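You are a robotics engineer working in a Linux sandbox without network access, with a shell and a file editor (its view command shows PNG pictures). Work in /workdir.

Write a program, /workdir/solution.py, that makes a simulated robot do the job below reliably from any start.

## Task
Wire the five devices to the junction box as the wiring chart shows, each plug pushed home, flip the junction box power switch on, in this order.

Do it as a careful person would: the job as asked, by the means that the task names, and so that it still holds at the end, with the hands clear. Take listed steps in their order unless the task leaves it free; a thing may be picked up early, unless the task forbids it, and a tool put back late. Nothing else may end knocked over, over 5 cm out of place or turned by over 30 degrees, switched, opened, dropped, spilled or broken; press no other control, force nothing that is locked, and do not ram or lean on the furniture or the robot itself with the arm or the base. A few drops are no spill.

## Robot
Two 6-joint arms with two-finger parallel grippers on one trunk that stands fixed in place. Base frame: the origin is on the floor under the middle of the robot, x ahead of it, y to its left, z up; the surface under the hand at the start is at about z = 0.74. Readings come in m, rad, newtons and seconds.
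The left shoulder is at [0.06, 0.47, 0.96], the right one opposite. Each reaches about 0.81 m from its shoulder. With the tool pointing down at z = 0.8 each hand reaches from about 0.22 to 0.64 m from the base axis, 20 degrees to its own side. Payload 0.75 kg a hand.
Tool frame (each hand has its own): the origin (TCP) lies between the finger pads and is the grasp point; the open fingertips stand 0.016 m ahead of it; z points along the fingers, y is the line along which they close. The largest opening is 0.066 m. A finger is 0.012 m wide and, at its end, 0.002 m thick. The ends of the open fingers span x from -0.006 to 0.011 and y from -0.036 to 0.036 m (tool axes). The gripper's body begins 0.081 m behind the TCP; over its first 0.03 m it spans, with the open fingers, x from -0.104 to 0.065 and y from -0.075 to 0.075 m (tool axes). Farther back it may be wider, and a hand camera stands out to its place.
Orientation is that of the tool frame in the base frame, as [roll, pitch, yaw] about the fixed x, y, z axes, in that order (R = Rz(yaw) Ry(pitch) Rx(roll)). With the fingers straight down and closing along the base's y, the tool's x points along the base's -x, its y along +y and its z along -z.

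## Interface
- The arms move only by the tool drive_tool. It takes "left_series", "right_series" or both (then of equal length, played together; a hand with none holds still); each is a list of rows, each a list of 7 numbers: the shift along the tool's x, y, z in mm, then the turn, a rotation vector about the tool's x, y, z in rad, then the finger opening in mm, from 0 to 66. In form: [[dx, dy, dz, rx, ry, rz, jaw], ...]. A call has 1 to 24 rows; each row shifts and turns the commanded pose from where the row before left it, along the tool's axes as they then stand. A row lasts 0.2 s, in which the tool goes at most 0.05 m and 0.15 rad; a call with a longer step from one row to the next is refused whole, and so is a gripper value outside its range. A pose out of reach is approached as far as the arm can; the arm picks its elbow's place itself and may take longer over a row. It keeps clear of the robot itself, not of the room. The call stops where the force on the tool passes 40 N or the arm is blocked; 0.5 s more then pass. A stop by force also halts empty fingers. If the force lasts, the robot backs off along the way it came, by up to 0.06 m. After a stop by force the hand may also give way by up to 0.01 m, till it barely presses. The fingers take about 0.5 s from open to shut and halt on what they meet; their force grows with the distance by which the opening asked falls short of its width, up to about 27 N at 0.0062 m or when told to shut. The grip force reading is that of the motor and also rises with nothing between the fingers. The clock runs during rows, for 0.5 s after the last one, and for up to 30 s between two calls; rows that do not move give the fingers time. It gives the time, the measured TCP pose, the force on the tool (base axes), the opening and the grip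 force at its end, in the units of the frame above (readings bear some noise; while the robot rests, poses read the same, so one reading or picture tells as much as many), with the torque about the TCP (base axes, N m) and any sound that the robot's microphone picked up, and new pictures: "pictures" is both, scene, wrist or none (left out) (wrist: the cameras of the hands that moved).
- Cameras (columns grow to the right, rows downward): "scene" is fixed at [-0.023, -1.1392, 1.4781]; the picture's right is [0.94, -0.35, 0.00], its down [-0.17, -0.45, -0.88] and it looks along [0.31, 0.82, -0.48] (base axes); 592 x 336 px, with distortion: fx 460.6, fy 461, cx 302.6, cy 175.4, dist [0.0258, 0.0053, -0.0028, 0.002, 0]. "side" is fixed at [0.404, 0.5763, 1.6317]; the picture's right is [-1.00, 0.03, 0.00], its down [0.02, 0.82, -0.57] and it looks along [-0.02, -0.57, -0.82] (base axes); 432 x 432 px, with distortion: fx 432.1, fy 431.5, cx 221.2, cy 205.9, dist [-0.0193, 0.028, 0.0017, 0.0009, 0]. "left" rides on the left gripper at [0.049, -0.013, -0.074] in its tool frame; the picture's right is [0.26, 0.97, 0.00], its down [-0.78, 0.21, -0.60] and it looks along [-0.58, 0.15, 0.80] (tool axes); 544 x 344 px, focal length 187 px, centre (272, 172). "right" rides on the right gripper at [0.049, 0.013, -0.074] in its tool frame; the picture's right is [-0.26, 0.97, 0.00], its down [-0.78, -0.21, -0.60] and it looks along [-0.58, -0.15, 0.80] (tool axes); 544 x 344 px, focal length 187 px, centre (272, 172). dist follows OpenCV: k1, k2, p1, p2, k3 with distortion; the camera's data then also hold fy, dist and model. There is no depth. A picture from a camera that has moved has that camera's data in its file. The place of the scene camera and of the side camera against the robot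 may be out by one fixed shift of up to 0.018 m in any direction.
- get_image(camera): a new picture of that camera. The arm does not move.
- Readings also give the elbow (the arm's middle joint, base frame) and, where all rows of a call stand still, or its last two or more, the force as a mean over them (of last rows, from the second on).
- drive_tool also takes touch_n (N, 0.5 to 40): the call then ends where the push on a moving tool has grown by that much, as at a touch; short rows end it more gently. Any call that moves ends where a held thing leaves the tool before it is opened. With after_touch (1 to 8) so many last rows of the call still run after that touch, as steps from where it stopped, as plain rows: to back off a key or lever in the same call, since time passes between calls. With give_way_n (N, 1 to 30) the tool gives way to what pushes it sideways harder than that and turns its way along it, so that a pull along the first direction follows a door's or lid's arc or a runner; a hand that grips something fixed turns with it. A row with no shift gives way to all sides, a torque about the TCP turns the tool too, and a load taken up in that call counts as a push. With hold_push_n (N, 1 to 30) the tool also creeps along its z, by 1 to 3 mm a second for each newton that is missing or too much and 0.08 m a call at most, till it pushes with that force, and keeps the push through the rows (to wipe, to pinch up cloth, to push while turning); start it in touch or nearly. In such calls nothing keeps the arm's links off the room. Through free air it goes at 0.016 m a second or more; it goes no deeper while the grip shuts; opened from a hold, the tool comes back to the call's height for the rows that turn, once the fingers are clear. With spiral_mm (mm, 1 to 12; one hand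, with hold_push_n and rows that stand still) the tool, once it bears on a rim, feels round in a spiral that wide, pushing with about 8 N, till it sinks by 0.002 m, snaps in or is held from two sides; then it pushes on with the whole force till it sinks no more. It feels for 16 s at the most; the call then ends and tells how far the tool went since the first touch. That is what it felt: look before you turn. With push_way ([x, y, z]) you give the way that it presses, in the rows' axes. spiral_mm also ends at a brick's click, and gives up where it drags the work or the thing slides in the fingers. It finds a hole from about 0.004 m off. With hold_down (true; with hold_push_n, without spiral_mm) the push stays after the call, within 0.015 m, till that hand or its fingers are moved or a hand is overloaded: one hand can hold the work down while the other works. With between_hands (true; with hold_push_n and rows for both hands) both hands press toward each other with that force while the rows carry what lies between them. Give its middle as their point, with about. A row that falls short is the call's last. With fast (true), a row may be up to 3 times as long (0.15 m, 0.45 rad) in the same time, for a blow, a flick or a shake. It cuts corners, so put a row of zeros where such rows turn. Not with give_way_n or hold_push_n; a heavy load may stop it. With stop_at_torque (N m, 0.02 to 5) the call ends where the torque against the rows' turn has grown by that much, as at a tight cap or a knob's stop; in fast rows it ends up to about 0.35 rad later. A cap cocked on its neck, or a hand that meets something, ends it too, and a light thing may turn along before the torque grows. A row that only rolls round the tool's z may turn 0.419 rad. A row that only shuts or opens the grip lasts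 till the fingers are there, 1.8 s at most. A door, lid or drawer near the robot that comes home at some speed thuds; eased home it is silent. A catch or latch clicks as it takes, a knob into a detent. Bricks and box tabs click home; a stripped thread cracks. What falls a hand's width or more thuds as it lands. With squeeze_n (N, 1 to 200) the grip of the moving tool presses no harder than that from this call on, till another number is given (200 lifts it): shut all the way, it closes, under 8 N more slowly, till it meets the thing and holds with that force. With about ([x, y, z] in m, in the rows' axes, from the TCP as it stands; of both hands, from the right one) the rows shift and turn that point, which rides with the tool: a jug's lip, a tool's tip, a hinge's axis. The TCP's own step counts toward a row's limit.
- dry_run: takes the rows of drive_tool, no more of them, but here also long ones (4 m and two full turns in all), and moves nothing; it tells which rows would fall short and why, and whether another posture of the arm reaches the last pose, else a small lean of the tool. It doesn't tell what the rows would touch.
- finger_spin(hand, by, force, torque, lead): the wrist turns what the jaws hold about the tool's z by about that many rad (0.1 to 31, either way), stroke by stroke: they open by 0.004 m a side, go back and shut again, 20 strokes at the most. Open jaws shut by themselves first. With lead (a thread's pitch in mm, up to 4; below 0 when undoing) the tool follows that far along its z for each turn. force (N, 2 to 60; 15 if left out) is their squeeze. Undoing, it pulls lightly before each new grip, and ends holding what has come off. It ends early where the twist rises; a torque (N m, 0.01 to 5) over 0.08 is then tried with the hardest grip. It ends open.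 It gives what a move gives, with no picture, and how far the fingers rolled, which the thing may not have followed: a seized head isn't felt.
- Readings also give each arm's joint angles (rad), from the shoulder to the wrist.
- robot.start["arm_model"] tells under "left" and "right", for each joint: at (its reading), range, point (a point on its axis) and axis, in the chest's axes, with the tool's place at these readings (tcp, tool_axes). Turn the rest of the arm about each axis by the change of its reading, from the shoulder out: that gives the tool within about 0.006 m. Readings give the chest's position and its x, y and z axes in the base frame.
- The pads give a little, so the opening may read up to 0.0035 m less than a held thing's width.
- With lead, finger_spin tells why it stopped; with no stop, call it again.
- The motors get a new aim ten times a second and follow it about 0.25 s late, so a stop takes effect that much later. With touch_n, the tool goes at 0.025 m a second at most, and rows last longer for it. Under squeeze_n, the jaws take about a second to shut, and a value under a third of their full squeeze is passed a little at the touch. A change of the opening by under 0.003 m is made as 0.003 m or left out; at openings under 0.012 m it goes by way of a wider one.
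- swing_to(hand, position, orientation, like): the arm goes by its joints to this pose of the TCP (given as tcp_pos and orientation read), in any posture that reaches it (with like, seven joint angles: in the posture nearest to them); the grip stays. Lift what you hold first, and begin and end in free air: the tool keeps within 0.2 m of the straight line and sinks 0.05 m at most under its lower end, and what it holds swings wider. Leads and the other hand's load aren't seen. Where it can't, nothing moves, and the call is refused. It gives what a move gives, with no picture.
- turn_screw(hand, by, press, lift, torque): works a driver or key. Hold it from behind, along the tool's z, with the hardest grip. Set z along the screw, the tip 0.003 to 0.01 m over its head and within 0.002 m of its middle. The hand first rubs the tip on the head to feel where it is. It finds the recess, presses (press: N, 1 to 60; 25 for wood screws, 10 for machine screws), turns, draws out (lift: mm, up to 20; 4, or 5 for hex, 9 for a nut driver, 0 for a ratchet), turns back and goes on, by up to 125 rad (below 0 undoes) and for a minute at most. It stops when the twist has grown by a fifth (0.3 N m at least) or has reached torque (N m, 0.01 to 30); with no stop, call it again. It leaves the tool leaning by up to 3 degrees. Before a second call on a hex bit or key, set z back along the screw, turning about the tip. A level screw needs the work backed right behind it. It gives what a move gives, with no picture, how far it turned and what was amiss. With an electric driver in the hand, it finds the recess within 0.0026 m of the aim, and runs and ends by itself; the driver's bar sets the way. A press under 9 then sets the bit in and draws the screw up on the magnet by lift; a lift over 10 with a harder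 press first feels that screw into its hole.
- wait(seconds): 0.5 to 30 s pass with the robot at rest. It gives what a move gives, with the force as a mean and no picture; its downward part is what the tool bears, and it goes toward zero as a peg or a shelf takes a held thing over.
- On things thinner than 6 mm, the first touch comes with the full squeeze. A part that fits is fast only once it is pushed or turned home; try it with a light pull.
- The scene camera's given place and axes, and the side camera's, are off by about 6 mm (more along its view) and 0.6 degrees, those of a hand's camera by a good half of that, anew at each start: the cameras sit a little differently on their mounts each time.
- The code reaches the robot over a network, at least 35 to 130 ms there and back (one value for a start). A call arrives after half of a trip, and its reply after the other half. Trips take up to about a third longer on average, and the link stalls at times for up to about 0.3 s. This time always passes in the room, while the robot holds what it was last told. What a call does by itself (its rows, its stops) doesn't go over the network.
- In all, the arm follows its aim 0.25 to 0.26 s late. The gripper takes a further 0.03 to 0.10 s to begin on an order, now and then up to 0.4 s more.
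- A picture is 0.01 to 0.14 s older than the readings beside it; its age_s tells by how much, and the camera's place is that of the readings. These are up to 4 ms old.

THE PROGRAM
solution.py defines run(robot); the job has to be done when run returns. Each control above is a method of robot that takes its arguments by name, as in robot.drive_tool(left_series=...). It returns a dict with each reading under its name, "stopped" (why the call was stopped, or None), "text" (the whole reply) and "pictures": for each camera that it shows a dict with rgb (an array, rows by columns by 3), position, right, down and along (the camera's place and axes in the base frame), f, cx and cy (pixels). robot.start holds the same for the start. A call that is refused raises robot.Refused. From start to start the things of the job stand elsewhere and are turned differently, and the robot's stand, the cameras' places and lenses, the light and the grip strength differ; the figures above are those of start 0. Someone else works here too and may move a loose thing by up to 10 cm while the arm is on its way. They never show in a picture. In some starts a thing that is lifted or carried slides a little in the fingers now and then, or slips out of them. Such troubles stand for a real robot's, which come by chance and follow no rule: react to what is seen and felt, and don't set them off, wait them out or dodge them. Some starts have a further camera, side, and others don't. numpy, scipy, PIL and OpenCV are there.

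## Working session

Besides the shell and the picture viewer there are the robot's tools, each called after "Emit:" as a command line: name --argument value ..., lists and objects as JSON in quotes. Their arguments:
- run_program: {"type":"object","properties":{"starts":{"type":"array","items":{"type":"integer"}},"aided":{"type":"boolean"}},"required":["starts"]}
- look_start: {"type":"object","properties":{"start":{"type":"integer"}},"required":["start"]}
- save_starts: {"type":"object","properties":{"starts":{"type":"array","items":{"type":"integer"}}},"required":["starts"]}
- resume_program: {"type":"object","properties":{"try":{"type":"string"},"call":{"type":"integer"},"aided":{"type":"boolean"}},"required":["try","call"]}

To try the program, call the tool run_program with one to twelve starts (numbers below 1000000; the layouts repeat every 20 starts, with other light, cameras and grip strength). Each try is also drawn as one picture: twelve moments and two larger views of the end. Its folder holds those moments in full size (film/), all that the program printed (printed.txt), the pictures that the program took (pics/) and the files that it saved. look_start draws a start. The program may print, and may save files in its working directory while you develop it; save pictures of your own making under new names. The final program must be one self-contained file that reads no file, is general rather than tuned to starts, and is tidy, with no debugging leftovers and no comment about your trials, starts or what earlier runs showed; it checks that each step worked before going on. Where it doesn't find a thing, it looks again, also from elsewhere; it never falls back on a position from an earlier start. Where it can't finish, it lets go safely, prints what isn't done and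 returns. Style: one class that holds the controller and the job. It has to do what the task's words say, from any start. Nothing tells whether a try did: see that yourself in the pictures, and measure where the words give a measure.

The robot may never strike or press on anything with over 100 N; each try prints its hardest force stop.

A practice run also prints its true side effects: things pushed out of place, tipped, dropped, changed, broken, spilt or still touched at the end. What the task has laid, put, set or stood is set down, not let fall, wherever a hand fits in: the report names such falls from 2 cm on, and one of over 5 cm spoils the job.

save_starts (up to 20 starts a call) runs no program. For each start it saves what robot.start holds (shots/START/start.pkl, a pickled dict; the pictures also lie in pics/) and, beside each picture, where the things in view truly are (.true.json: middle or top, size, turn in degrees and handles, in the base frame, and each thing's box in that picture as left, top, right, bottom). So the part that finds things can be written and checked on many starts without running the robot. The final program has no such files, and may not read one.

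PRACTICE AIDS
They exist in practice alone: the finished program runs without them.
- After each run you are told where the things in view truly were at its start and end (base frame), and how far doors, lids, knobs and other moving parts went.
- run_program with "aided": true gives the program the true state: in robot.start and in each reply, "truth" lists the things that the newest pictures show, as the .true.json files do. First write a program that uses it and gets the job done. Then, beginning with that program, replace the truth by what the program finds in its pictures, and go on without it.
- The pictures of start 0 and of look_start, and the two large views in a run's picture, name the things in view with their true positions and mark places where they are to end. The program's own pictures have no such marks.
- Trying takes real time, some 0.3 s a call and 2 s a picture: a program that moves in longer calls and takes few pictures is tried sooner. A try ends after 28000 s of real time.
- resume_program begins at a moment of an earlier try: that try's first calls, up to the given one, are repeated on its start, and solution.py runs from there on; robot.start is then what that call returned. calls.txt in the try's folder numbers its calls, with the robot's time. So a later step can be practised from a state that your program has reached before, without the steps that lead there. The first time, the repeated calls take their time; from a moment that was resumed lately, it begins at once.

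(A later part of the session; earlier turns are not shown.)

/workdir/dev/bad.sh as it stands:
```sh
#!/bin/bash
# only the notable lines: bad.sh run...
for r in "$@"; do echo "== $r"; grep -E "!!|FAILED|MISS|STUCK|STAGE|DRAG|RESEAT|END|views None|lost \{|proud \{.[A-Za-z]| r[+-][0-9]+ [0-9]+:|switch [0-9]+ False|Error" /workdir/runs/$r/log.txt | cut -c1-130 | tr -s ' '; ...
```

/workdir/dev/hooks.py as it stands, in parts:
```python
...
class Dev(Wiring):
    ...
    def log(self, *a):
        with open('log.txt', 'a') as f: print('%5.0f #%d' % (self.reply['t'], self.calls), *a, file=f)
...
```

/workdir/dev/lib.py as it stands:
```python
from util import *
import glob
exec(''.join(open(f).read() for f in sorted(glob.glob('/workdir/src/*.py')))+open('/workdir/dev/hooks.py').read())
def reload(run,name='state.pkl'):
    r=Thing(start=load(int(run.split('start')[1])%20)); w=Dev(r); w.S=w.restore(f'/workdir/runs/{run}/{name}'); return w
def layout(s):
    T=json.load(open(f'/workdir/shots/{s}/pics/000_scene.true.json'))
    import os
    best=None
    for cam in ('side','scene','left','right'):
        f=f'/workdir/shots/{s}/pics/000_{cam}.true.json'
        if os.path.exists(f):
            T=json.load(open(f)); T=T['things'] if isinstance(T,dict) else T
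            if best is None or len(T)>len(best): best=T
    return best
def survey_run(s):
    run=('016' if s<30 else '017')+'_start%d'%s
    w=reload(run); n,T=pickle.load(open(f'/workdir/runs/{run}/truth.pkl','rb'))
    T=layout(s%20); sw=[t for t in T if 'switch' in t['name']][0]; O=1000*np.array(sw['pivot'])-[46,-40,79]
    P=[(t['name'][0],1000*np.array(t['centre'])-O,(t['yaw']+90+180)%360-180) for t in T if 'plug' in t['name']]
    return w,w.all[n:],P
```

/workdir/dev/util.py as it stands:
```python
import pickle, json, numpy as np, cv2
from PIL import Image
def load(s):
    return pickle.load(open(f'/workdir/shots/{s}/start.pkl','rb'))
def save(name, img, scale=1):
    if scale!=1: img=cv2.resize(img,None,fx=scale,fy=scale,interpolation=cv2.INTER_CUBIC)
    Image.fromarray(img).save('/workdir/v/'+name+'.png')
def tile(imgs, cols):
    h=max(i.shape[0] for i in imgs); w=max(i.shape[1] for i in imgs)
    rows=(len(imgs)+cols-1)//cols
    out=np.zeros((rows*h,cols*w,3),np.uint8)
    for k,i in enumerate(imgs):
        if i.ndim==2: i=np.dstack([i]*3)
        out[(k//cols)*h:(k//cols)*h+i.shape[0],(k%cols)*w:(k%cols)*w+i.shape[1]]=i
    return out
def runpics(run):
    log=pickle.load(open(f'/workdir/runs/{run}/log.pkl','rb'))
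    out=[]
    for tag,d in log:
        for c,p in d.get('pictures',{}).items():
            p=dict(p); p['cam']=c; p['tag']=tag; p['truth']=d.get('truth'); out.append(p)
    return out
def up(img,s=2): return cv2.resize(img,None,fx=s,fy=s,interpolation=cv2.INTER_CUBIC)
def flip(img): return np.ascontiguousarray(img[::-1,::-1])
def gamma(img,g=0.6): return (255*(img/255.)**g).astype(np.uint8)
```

Emit:
run_program --starts '[20,24,25,29,30]' --aided true

```text
start 20: the program ran to its end; ended at 673 s after 527 calls; force stops 0; side effects: none; picture: runs/029_start20/film.png
truly, at the start (base frame, m): yellow lead middle [0.315, 0.275, 0.743]; yellow plug middle [0.381, 0.366, 0.747], turned -67.0 degrees; yellow plug middle [0.426, 0.26, 0.747], turned -67.0 degrees; black lead middle [0.304, -0.065, 0.745]; black plug middle [0.415, -0.05, 0.748], turned -113.0 degrees; black plug middle [0.375, -0.151, 0.748], turned -110.0 degrees; yellow lead middle [0.304, -0.424, 0.743]; yellow plug middle [0.399, -0.363, 0.747], turned -88.0 degrees; yellow plug middle [0.402, -0.479, 0.747], turned -88.0 degrees; black lead middle [0.239, 0.057, 0.744]; black plug middle [0.348, 0.089, 0.748], turned -106.0 degrees; black plug middle [0.317, -0.026, 0.749], turned -105.0 degrees; yellow lead middle [0.297, -0.05, 0.743]; yellow plug middle [0.382, 0.02, 0.747], turned -83.0 degrees; yellow plug middle [0.404, -0.095, 0.747], turned -84.0 degrees; junction box power switch middle [0.516, -0.09, 0.819], turned to -7.0 degrees (shut -7.0, open 7.0)
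truly, at the end (base frame, m): yellow lead middle [0.364, 0.07, 0.771]; yellow plug middle [0.455, 0.155, 0.786], turned -90.0 degrees; yellow plug middle [0.456, -0.014, 0.786], turned -90.0 degrees; black lead middle [0.377, -0.202, 0.772]; black plug middle [0.456, -0.086, 0.786], turned -89.0 degrees; black plug middle [0.456, -0.32, 0.786], turned -90.0 degrees; yellow lead middle [0.369, -0.152, 0.774]; yellow plug middle [0.456, -0.05, 0.785], turned -89.0 degrees; yellow plug middle [0.456, -0.255, 0.786], turned -90.0 degrees; black lead middle [0.371, -0.017, 0.771]; black plug middle [0.456, 0.088, 0.786], turned -90.0 degrees; black plug middle [0.455, -0.122, 0.785], turned -91.0 degrees; yellow lead middle [0.372, -0.085, 0.768]; yellow plug middle [0.455, 0.022, 0.786], turned -89.0 degrees; yellow plug middle [0.456, -0.188, 0.786], turned -90.0 degrees; junction box power switch middle [0.516, -0.09, 0.819], turned to 7.0 degrees (shut -7.0, open 7.0)
truly, parts that move: junction box power switch turns from -7 (shut) to 7 (open) degrees: -7 at the start, -7 to 7 on the way, 7 at the end
All five devices are wired and the power is on.

start 24: the program ran to its end; ended at 817 s after 624 calls; force stops 0; side effects: none; picture: runs/029_start24/film.png
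truly, at the start (base frame, m): yellow lead middle [0.398, 0.369, 0.743]; yellow plug middle [0.462, 0.461, 0.747], turned -66.0 degrees; yellow plug middle [0.51, 0.356, 0.747], turned -66.0 degrees; black lead middle [0.269, -0.047, 0.744]; black plug middle [0.348, 0.034, 0.749], turned -75.0 degrees; black plug middle [0.378, -0.08, 0.748], turned -76.0 degrees; yellow lead middle [0.258, -0.191, 0.743]; yellow plug middle [0.349, -0.124, 0.747], turned -85.0 degrees; yellow plug middle [0.36, -0.239, 0.747], turned -84.0 degrees; black lead middle [0.27, 0.163, 0.744]; black plug middle [0.381, 0.188, 0.748], turned -108.0 degrees; black plug middle [0.344, 0.078, 0.749], turned -109.0 degrees; yellow lead middle [0.324, 0.055, 0.743]; yellow plug middle [0.422, 0.112, 0.747], turned -91.0 degrees; yellow plug middle [0.42, -0.004, 0.747], turned -91.0 degrees; junction box power switch middle [0.516, 0.01, 0.819], turned to -7.0 degrees (shut -7.0, open 7.0)
truly, at the end (base frame, m): yellow lead middle [0.365, 0.171, 0.769]; yellow plug middle [0.456, 0.256, 0.785], turned -92.0 degrees; yellow plug middle [0.456, 0.086, 0.785], turned -90.0 degrees; black lead middle [0.377, -0.104, 0.771]; black plug middle [0.456, 0.013, 0.786], turned -89.0 degrees; black plug middle [0.456, -0.22, 0.785], turned -91.0 degrees; yellow lead middle [0.37, -0.052, 0.773]; yellow plug middle [0.456, 0.05, 0.786], turned -90.0 degrees; yellow plug middle [0.455, -0.155, 0.785], turned -90.0 degrees; black lead middle [0.371, 0.083, 0.771]; black plug middle [0.456, 0.188, 0.786], turned -90.0 degrees; black plug middle [0.455, -0.022, 0.786], turned -92.0 degrees; yellow lead middle [0.372, 0.017, 0.767]; yellow plug middle [0.456, 0.122, 0.786], turned -89.0 degrees;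 yellow plug middle [0.454, -0.088, 0.785], turned -90.0 degrees; junction box power switch middle [0.516, 0.01, 0.819], turned to 7.0 degrees (shut -7.0, open 7.0)
truly, parts that move: junction box power switch turns from -7 (shut) to 7 (open) degrees: -7 at the start, -7 to 7 on the way, 7 at the end
All five devices are wired and the power is on.

start 25: the program ran to its end; ended at 833 s after 593 calls; force stops 1, the hardest at 53 N; side effects: none; picture: runs/029_start25/film.png
truly, at the start (base frame, m): yellow lead middle [0.368, 0.471, 0.743]; yellow plug middle [0.417, 0.573, 0.747], turned -56.0 degrees; yellow plug middle [0.481, 0.476, 0.747], turned -56.0 degrees; black lead middle [0.262, 0.054, 0.743]; black plug middle [0.319, 0.151, 0.748], turned -61.0 degrees; black plug middle [0.375, 0.049, 0.748], turned -61.0 degrees; yellow lead middle [0.297, -0.213, 0.743]; yellow plug middle [0.391, -0.15, 0.747], turned -87.0 degrees; yellow plug middle [0.397, -0.265, 0.747], turned -87.0 degrees; black lead middle [0.304, 0.242, 0.745]; black plug middle [0.409, 0.282, 0.748], turned -100.0 degrees; black plug middle [0.389, 0.168, 0.748], turned -100.0 degrees; yellow lead middle [0.277, 0.149, 0.745]; yellow plug middle [0.374, 0.206, 0.747], turned -90.0 degrees; yellow plug middle [0.373, 0.091, 0.747], turned -91.0 degrees; junction box power switch middle [0.516, 0.11, 0.819], turned to -7.0 degrees (shut -7.0, open 7.0)
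truly, at the end (base frame, m): yellow lead middle [0.217, 0.589, 0.741]; yellow plug middle [0.316, 0.644, 0.747], turned -88.0 degrees; yellow plug middle [0.313, 0.539, 0.747], turned -88.0 degrees; black lead middle [0.378, -0.003, 0.77]; black plug middle [0.456, 0.114, 0.786], turned -89.0 degrees; black plug middle [0.456, -0.12, 0.786], turned -90.0 degrees; yellow lead middle [0.37, 0.047, 0.773]; yellow plug middle [0.456, 0.15, 0.785], turned -89.0 degrees; yellow plug middle [0.456, -0.055, 0.786], turned -89.0 degrees; black lead middle [0.371, 0.182, 0.772]; black plug middle [0.456, 0.288, 0.787], turned -89.0 degrees; black plug middle [0.456, 0.078, 0.786], turned -90.0 degrees; yellow lead middle [0.371, 0.116, 0.769]; yellow plug middle [0.455, 0.222, 0.786], turned -89.0 degrees; yellow plug middle [0.456, 0.012, 0.786], turned -91.0 degrees; junction box power switch middle [0.516, 0.11, 0.819], turned to -7.0 degrees (shut -7.0, open 7.0)
truly, parts that move: junction box power switch turns from -7 (shut) to 7 (open) degrees: -7 at the start, -7 to -7 on the way, -7 at the end
Not done: no plug is home in X2, light barrier, so the power is left off.

start 29: the program ran to its end; ended at 727 s after 567 calls; force stops 0; side effects: none; picture: runs/029_start29/film.png
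truly, at the start (base frame, m): yellow lead middle [0.328, 0.357, 0.743]; yellow plug middle [0.441, 0.364, 0.747], turned -118.0 degrees; yellow plug middle [0.387, 0.261, 0.747], turned -118.0 degrees; black lead middle [0.25, -0.155, 0.745]; black plug middle [0.35, -0.101, 0.748], turned -92.0 degrees; black plug middle [0.343, -0.219, 0.749], turned -93.0 degrees; yellow lead middle [0.317, -0.225, 0.743]; yellow plug middle [0.422, -0.182, 0.747], turned -99.0 degrees; yellow plug middle [0.404, -0.297, 0.747], turned -99.0 degrees; black lead middle [0.294, 0.082, 0.743]; black plug middle [0.405, 0.101, 0.748], turned -111.0 degrees; black plug middle [0.363, -0.007, 0.748], turned -111.0 degrees; yellow lead middle [0.294, -0.014, 0.745]; yellow plug middle [0.389, 0.047, 0.747], turned -88.0 degrees; yellow plug middle [0.392, -0.069, 0.747], turned -88.0 degrees; junction box power switch middle [0.516, -0.04, 0.819], turned to -7.0 degrees (shut -7.0, open 7.0)
truly, at the end (base frame, m): yellow lead middle [0.364, 0.119, 0.774]; yellow plug middle [0.455, 0.205, 0.786], turned -90.0 degrees; yellow plug middle [0.455, 0.036, 0.785], turned -90.0 degrees; black lead middle [0.196, -0.378, 0.727]; black plug middle [0.237, -0.248, 0.752], turned -50.0 degrees; black plug middle [0.311, -0.447, 0.748], turned -95.0 degrees; yellow lead middle [0.369, -0.101, 0.778]; yellow plug middle [0.455, 0.0, 0.785], turned -89.0 degrees; yellow plug middle [0.456, -0.205, 0.786], turned -90.0 degrees; black lead middle [0.372, 0.032, 0.771]; black plug middle [0.455, 0.138, 0.785], turned -90.0 degrees; black plug middle [0.456, -0.072, 0.786], turned -90.0 degrees; yellow lead middle [0.378, -0.052, 0.781]; yellow plug middle [0.455, 0.072, 0.786], turned -90.0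 degrees; yellow plug middle [0.456, -0.138, 0.786], turned -90.0 degrees; junction box power switch middle [0.516, -0.04, 0.819], turned to -7.0 degrees (shut -7.0, open 7.0)
truly, parts that move: junction box power switch turns from -7 (shut) to 7 (open) degrees: -7 at the start, -7 to -7 on the way, -7 at the end
Not done: no plug is home in X4, signal lamp, so the power is left off.

start 30: the program ran to its end; ended at 874 s after 654 calls; force stops 0; side effects: none; picture: runs/029_start30/film.png
truly, at the start (base frame, m): yellow lead middle [0.305, 0.32, 0.743]; yellow plug middle [0.414, 0.349, 0.747], turned -106.0 degrees; yellow plug middle [0.382, 0.238, 0.747], turned -106.0 degrees; black lead middle [0.328, -0.128, 0.743]; black plug middle [0.414, -0.056, 0.748], turned -81.0 degrees; black plug middle [0.432, -0.17, 0.748], turned -81.0 degrees; yellow lead middle [0.369, -0.324, 0.743]; yellow plug middle [0.444, -0.239, 0.747], turned -73.0 degrees; yellow plug middle [0.479, -0.35, 0.747], turned -72.0 degrees; black lead middle [0.343, 0.063, 0.743]; black plug middle [0.394, 0.157, 0.748], turned -63.0 degrees; black plug middle [0.46, 0.064, 0.748], turned -62.0 degrees; yellow lead middle [0.348, 0.068, 0.744]; yellow plug middle [0.443, 0.128, 0.747], turned -89.0 degrees; yellow plug middle [0.447, 0.013, 0.747], turned -89.0 degrees; junction box power switch middle [0.566, 0.01, 0.819], turned to -7.0 degrees (shut -7.0, open 7.0)
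truly, at the end (base frame, m): yellow lead middle [0.415, 0.17, 0.769]; yellow plug middle [0.506, 0.255, 0.786], turned -90.0 degrees; yellow plug middle [0.505, 0.086, 0.786], turned -90.0 degrees; black lead middle [0.426, -0.103, 0.774]; black plug middle [0.506, 0.014, 0.787], turned -89.0 degrees; black plug middle [0.504, -0.22, 0.786], turned -90.0 degrees; yellow lead middle [0.42, -0.052, 0.775]; yellow plug middle [0.506, 0.05, 0.786], turned -90.0 degrees; yellow plug middle [0.506, -0.155, 0.786], turned -90.0 degrees; black lead middle [0.453, 0.109, 0.784]; black plug middle [0.506, 0.188, 0.786], turned -90.0 degrees; black plug middle [0.505, -0.021, 0.786], turned -92.0 degrees; yellow lead middle [0.421, 0.013, 0.768]; yellow plug middle [0.506, 0.121, 0.786], turned -87.0 degrees; yellow plug middle [0.506, -0.088, 0.785], turned -92.0 degrees; junction box power switch middle [0.566, 0.01, 0.819], turned to 7.0 degrees (shut -7.0, open 7.0)
truly, parts that move: junction box power switch turns from -7 (shut) to 7 (open) degrees: -7 at the start, -7 to 7 on the way, 7 at the end
All five devices are wired and the power is on.
```

```bash
cd /workdir; dev/bad.sh 029_start{20,24,25,29,30}; grep -E "CLEAR|LAY" runs/029_start29/log.txt | tr -s ' ' | head -16 | paste - - ; grep survey runs/029_start29/log.txt | sed -n '2,3p;$p' | cut -c1-250
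```

```text
== 029_start20
 673 #527 END [] real 983 []
== 029_start24
 378 #273 push n2 t-1.3 4:0.3 8:0.6 13:2.2 18:2.8 22:3.7 26:6.4/-2 r-4 26:9.3/1 r+4 
 378 #274 STUCK (-17,-138,45 h0 r2) in hand [ 0.6 0.1 11.9] gap 12.0
 528 #392 push n8 t0.5 4:2.2 8:3.5 13:5.2 18:5.5/-2 22:6.0/-1 26:7.7 r-4 26:7.7 r+8 26:13.3/-3 r-4 
 528 #393 STUCK (-16,-72,46 h0 r0) in hand [4. 1. 7.6] gap 14.8
 685 #518 STAGE (38,305,7 h24 r0)
 784 #596 push n4 t0.3 4:1.4 8:2.8 13:3.8 18:4.3 22:4.6 26:6.7 r-4 26:8.3/2 r+8 26:6.7/-2 r-12 26:9.5/3 r+8 
 784 #597 STUCK (-17,205,45 h0 r3) in hand [-2.3 0.8 13.5] gap 12.0
 817 #624 END [] real 1145 ['(-16,-138,45 h0 r1)']
== 029_start25
 527 #366 !! take stopped in row 1 (left hand): the force on the tool passed its limit at 53 N (the readings are from after th
 601 #422 push n4 t1.1 4:2.4 8:3.8 13:4.3 18:5.1 22:6.0 26:8.1 r-4 26:10.1/1 SNAP
 617 #436 STAGE (-82,-301,7 h3 r0)
 651 #457 STAGE (-168,-219,7 h28 r0)
 779 #547 FAILED X2
 786 #553 FAILED X2
 793 #559 FAILED X2
 800 #565 FAILED X2
 807 #571 FAILED X2
 814 #577 FAILED X2
 820 #583 FAILED X2
 833 #593 END ['X2', 'light barrier'] real 1148 ['(-154,494,7 h2 r0)', '(-157,389,7 h2 r0)']
== 029_start29
 373 #284 FAILED X5
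 600 #474 STAGE (-230,-246,8 h46 r0)
 608 #479 FAILED shift
 608 #479 FAILED X4
 613 #483 STAGE (-233,-248,8 h49 r0)
 620 #488 FAILED shift
 620 #488 FAILED X4
 625 #492 STAGE (-232,-247,8 h51 r0)
 639 #502 FAILED shift
 639 #502 FAILED X4
 643 #506 STAGE (-231,-250,8 h49 r0)
 658 #516 FAILED shift
 658 #516 FAILED X4
 662 #520 STAGE (-233,-248,8 h51 r0)
 676 #530 FAILED shift
 676 #530 FAILED X4
 681 #534 STAGE (-234,-249,8 h51 r0)
 695 #544 FAILED shift
 695 #544 FAILED X4
 699 #548 STAGE (-236,-248,8 h53 r0)
 713 #558 FAILED shift
 713 #558 FAILED X4
 727 #567 END ['X4', 'signal lamp'] real 1004 ['(-233,-248,12 h40 r18)', '(-159,-447,8 h-5 r0)']
== 029_start30
 364 #252 MISS 8 [-4.6 -0.1 0.5] 4:-2.3/-2 8:-2.1/-2 13:-2.3/-1 [-2.3 -3.3 -1.3]
 372 #260 MISS 2 [-4.4 -0. -0. ] 4:-2.2 8:-2.4/-1 13:-2.0/-2 [-2. 1. -1.6]
 380 #268 MISS 2 [-4.3 0.1 -0.3] 4:-2.1 8:-2.6/-1 13:-2.3/-1 [-2.3 -0.2 -1.4]
 397 #284 !! shove stopped in row 3 (left hand): the arm was blocked; the commanded pose is now the measured one 
 400 #286 !! shove stopped in row 3 (left hand): the arm was blocked; the commanded pose is now the measured one snap
 400 #286 push n4 t-0.9 4:-0.1 8:1.7 13:2.9/-1 18:2.5 22:3.0/1 26:4.6/1 r-4 26:5.6/2 r+8 26:6.6 SNAP
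 485 #352 MISS line_up 8 [-6. -8.8 -0.2]
 497 #359 FAILED X1
 544 #392 MISS 8 [-4.4 -1. -0.8] 4:-0.3/-1 8:-0.2/-2 13:-0.4 [-0.4 -2.1 0.8]
 554 #402 MISS 2 [-6.1 -0.1 0.5] 4:-0.4 8:-0.3 13:-0.3 [-0.3 -1.9 -0.1]
 563 #412 MISS 2 [-5.2 0.2 -0.2] 4:-0.2/-1 8:-0.3/-1 13:-0.3/-1 [-0.3 -1.9 -1. ]
 784 #585 MISS 4 [-3.2 0.5 -0.7] 4:-1.4/-3 8:-1.4/-4 13:-1.2 [-1.2 0.5 -0.4]
 874 #654 END [] real 1421 ['(-16,-270,46 h0 r0)']
 51 #47 CLEAR (-127,-218,8 h-4 r0)	 68 #56 LAY (-160,-450,8 h0 r0)
 92 #72 CLEAR (-79,-70,7 h1 r0)	 105 #80 LAY (-160,-130,7 h0 r0)
 125 #97 CLEAR (-84,41,7 h9 r0)	 139 #105 LAY (-160,-30,7 h0 r0)
 158 #122 CLEAR (-65,102,8 h-21 r0)	 175 #131 LAY (-160,170,8 h0 r0)
 194 #148 CLEAR (-107,-5,8 h-17 r0)	 208 #156 LAY (-160,70,8 h0 r0)
   92 #72 survey 4 views ['y (-68,-297,7 h-3 r0) (-50,-182,7 h-1 r0) 0.81', 'y (-79,-70,7 h1 r0) (-81,46,7 h2 r0) 0.71', 'y (-83,262,7 h-28 r0) (-30,365,7 h-27 r0) 0.63', 'b (-161,-448,8 h-5 r0) (-221,-231,8 h57 r0) 0.60', 'b (-108,-8,8 h-21 r0) (-65
  125 #97 survey 5 views ['y (-67,-297,7 h-2 r0) (-49,-183,7 h-3 r0) 0.68', 'y (-156,-133,7 h-30 r0) (-84,41,7 h9 r0) 0.76', 'y (-83,262,7 h-27 r0) (-29,364,7 h-27 r0) 0.76', 'b (-160,-448,8 h-3 r0) (-221,-231,8 h59 r0) 0.62', 'b (-107,-6,8 h-23 r0) 
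  699 #548 survey 2 views ['b (-160,-446,8 h-4 r0) (-236,-248,8 h53 r0) 0.56'] min 0.73
```

```bash
cd /workdir; sed -n '/^ *49[0-9] /,/^ *56[0-9] /p' runs/029_start25/log.txt | cut -c1-200 | tr -s ' ' | head -14; grep -A3 "CONNECT X2" runs/029_start25/log.txt | head -4 | cut -c1-150; echo; sed -n '/^ *3[2-4][0-9] /,/^ *58[0-9] /p' runs/029_start30/log.txt | grep -v -E "MISS|survey|!!" | cut -c1-130 | tr -s ' ' | head -40
```

```text
 495 #344 push n4 t1.1 4:2.1 8:2.8 13:3.6 18:4.6 22:7.9 SNAP
 510 #358 survey 5 views ['y (-76,-417,7 h3 r0) (-82,-301,7 h2 r0) 0.83', 'y (-158,387,7 h2 r0) (-155,491,7 h1 r0) 0.70', 'b (-162,228,8 h3 r0) (-157,333,8 h1 r0) 0.47'] min 0.78
 510 #358 CONNECT X5 (-162,228,8 h3 r0)
 527 #366 !! take stopped in row 1 (left hand): the force on the tool passed its limit at 53 N (the readings are from after the stop); the commanded 
 527 #366 take left 20 [-5.4 0. 10.3] tcp [-167. 229. 18.5] gap 15.2 F [-2.7 0.6 3.6]
 527 #367 taken (-161,229,8 h2 r0) in hand [-2. -0.3 12. ] gap 15.2
 539 #375 before (-28,-73,46 h0 r0) in hand [-1.8 -0.9 11. ] gap 14.8
 548 #383 push n4 t0.7 4:2.7 8:4.5 13:5.8 18:6.5 22:10.1 SNAP
 562 #395 survey 4 views ['y (-74,-417,7 h3 r0) (-81,-301,7 h2 r0) 0.81', 'y (-159,388,7 h0 r0) (-157,491,7 h4 r0) 0.80', 'b X5 (-163,153,8 h76 r0) 0.48'] min 0.73
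  775 #545 CONNECT X2 (-159,389,7 h2 r0)
  779 #547     take left 20  None tcp [-165.8  387.4  114.6] gap 0.0 F [ 1.1 -0.7  1.1]
  779 #547    FAILED X2
  783 #551 survey 2 views ['y (-158,388,7 h2 r0) (-156,493,7 h3 r0) 0.72'] min 0.80

 331 #228 CONNECT X5 (-59,18,8 h-5 r0)
 346 #236 take left 20 [-5.5 -0. 10.3] tcp [-65.1 17.2 18.5] gap 15.2 F [-3.6 4.7 5.2]
 346 #237 taken (-58,15,8 h-3 r0) in hand [-3.2 -2. 12.3] gap 15.2
 359 #247 before (-26,-73,47 h-1 r0) in hand [-4.2 -1. 12.2] gap 14.8
 367 #255 before (-26,-73,49 h0 r0) in hand [-4.1 -1. 12.1] gap 14.8
 374 #263 before (-26,-73,43 h0 r-2) in hand [-3.8 -0.9 12.7] gap 14.8
 384 #273 before (-26,-70,46 h0 r-1) in hand [-3.8 -0.3 12.9] gap 14.8
 400 #286 push n4 t-0.9 4:-0.1 8:1.7 13:2.9/-1 18:2.5 22:3.0/1 26:4.6/1 r-4 26:5.6/2 r+8 26:6.6 SNAP
 416 #300 CONNECT cylinder switch (-158,-177,7 h-6 r0)
 428 #307 take right 20 [-6.1 0. 10.6] tcp [-165.1 -174.9 17.6] gap 12.1 F [-1.6 -2.3 5.4]
 428 #308 taken (-158,-176,7 h-5 r0) in hand [-3.1 -0.5 12.4] gap 12.1
 437 #314 before (-26,-137,45 h0 r0) in hand [-3. 1. 13.1] gap 12.1
 445 #321 push n4 t-0.4 4:-0.1 8:-0.0 13:4.0 18:5.3 22:9.0 SNAP
 459 #333 CONNECT X1 (-137,-39,7 h33 r0)
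 471 #340 take left 20 [-6.2 -0. 10.7] tcp [-141.3 -45.5 17.7] gap 12.1 F [-1.7 1.2 5.3]
 471 #341 taken (-135,-43,7 h35 r0) in hand [-2.5 -1.2 12.3] gap 12.1
 485 #351 before (-29,62,45 h-1 r0) in hand [-2.8 -0.8 13.3] gap 12.1
 487 #353 LAY (-185,-10,7 h0 r0)
 497 #359 FAILED X1
 508 #368 CONNECT X1 (-176,-0,7 h50 r0)
 524 #376 take left 20 [-7.1 -0. 10.6] tcp [-176.9 -6.1 17.6] gap 12.1 F [-1.7 2.2 4.9]
 524 #377 taken (-173,-2,7 h49 r-1) in hand [-1.6 -0.1 11.9] gap 12.1
 539 #387 before (-28,70,44 h0 r-1) in hand [-3.1 -0.7 13.6] gap 12.1
 547 #395 before (-29,71,48 h0 r-1) in hand [-3.8 -0.7 13.7] gap 12.1
 556 #405 before (-29,71,42 h0 r-1) in hand [-2.9 -1. 13.7] gap 12.1
 572 #421 before (-28,72,45 h-1 r-1) in hand [-3.3 -1.3 13.7] gap 12.1
 580 #428 push n8 t0.1 4:0.2 8:3.3 13:4.8 18:9.7 SNAP
```

```bash
cd /workdir/dev; cat > tr.py <<'E'
# how the second plug moved while the first was carried
import re,sys,glob
for f in sorted(glob.glob('/workdir/runs/%s/log.txt'%sys.argv[1])):
    L=open(f).read().split('\n'); S=[i for i,l in enumerate(L) if ' survey ' in l]
    for a,b in zip(S,S[1:]):
        m=re.search(r'(CONNECT ([a-zA-Z0-9 ]+)|CLEAR) (\(.*\))',L[a+1])
        if not m: continue
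        lead=[x for x in re.findall(r"'(.*?)'",L[a]) if m[3] in x]
        if not lead or lead[0].count('(')<2: continue
        other=[p for p in re.findall(r'\(.*?\)',lead[0]) if p!=m[3]][0]
        lay=[re.search(r'\(.*?\)',l)[0] for l in L[a:b] if 'LAY (' in l]
        xy=lambda p:list(map(float,re.findall(r'-?\d+',p)[:2])); 
        if m[2] and not lay: c=[re.search(r'\(.*?\)',x)[0] for x in re.findall(r"'(.*?)'",L[b]) if m[2] in x]
        else:
            c=[x for x in re.findall(r"'(.*?)'",L[b]) if x[0]==lead[0][0] and x.count('(')==2] if lay else []
            d=lambda p:sum((u-v)**2 for u,v in zip(xy(p),xy(lay[0])))
            c=[max(min((re.findall(r'\(.*?\)',x) for x in c),key=lambda ps:min(map(d,ps))),key=d)] if c else []
        if c and sum((u-v)**2 for u,v in zip(xy(c[0]),xy(other)))>15**2: print(f[-10:-8],xy(m[3]),'>',xy(lay[0]) if lay else m[2],'| other',other,'>',c[0])
E
python3 tr.py '029*' | sed 's/\.0//g'
```

```text
20 [-96, -100] > [-160, -210] | other (-55,0,8 h-22 r0) > (-93,-35,8 h12 r0)
20 [-159, 112] > X5 | other (-158,210,8 h3 r0) > (-155,156,8 h73 r0)
20 [-44, 309] > X2 | other (-90,415,7 h24 r0) > (-115,213,7 h47 r0)
20 [-72, -313] > X3 | other (-69,-428,7 h1 r0) > (-114,-230,7 h-64 r0)
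24 [-158, 108] > X5 | other (-159,211,8 h3 r0) > (-155,155,8 h74 r0)
24 [-159, -269] > X3 | other (-159,-373,7 h-6 r0) > (-148,-186,7 h-60 r0)
24 [-82, 320] > X2 | other (-21,414,7 h-9 r0) > (-106,212,7 h40 r0)
25 [-55, 421] > [-160, 490] | other (8,325,7 h33 r0) > (-70,360,7 h13 r0)
25 [-63, 133] > [-160, 330] | other (-82,18,8 h-10 r0) > (-120,64,11 h-48 r20)
25 [-115, 100] > [-160, 170] | other (-99,-59,7 h-1 r0) > (-112,-38,7 h-27 r0)
25 [-152, -2] > X4 | other (-97,-103,8 h30 r0) > (-79,-117,8 h1 r0)
25 [-157, 70] > cylinder switch | other (-159,175,7 h6 r0) > (-158,92,7 h78 r0)
25 [-162, 228] > X5 | other (-157,333,8 h1 r0) > (-163,153,8 h76 r0)
25 [-82, -301] > [-170, -220] | other (-75,-417,7 h2 r0) > (-103,-388,7 h-3 r0)
25 [-168, -219] > [-170, -175] | other (-103,-388,7 h-3 r0) > (-125,-361,10 h-17 r-4)
25 [-168, -177] > X3 | other (-125,-361,10 h-17 r-4) > (-144,-241,7 h-74 r0)
29 [-127, -218] > [-160, -450] | other (-120,-100,8 h-3 r0) > (-221,-231,8 h57 r0)
29 [-158, -137] > cylinder switch | other (-160,-27,7 h-1 r0) > (-146,-14,7 h43 r0)
29 [-159, 175] > gripper valve | other (-158,69,8 h1 r0) > (-239,-220,8 h-11 r0)
29 [-50, -183] > X3 | other (-67,-297,7 h-2 r0) > (-89,-227,7 h-57 r0)
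29 [-83, 262] > X2 | other (-30,364,7 h-26 r0) > (-98,208,7 h36 r0)
30 [-40, -399] > [-160, -490] | other (-75,-289,7 h18 r0) > (-105,-318,7 h9 r0)
30 [-88, -220] > [-160, -330] | other (-106,-106,8 h9 r0) > (-124,-132,8 h19 r0)
30 [-74, -37] > [-160, -170] | other (-78,80,7 h1 r0) > (-111,29,7 h21 r0)
30 [-158, -177] > cylinder switch | other (-158,-70,7 h-4 r0) > (-137,-39,7 h33 r0)
30 [-138, 190] > X2 | other (-105,301,7 h-15 r0) > (-110,268,7 h62 r0)
30 [-159, -334] > signal lamp | other (-157,-230,8 h-2 r0) > (-128,-182,8 h25 r0)
30 [-158, -389] > X3 | other (-160,-493,7 h-5 r0) > (-161,-231,7 h-80 r0)
```

```bash
cd /workdir/dev; python3 - <<'E'
from lib import *
w=reload('029_start30'); V=[v for v in w.all if (v.tag=='line_up' and 480<v.t<545) or (v.tag=='take' and 459<v.t<472)]
save('q',tile([flip(up(gamma(v.rgb,0.7),1.3)) for v in V],2))
w=reload('029_start25'); 
for t in w.S['trace']:
    if 363<=t['n']<=366: print(t['n'],t['q'][0].round(2).tolist(),t['F'][0])
E
```

```text
363 [0.48, 0.11, 2.66, -1.2, 0.19, 1.67] [-0.6  0.4  0. ]
365 [0.48, 0.24, 2.66, -1.95, 0.19, 2.45] [-15.6   4.7  29.4]
366 [0.47, 0.24, 2.66, -1.94, 0.19, 2.43] [-2.7  0.6  3.6]
```

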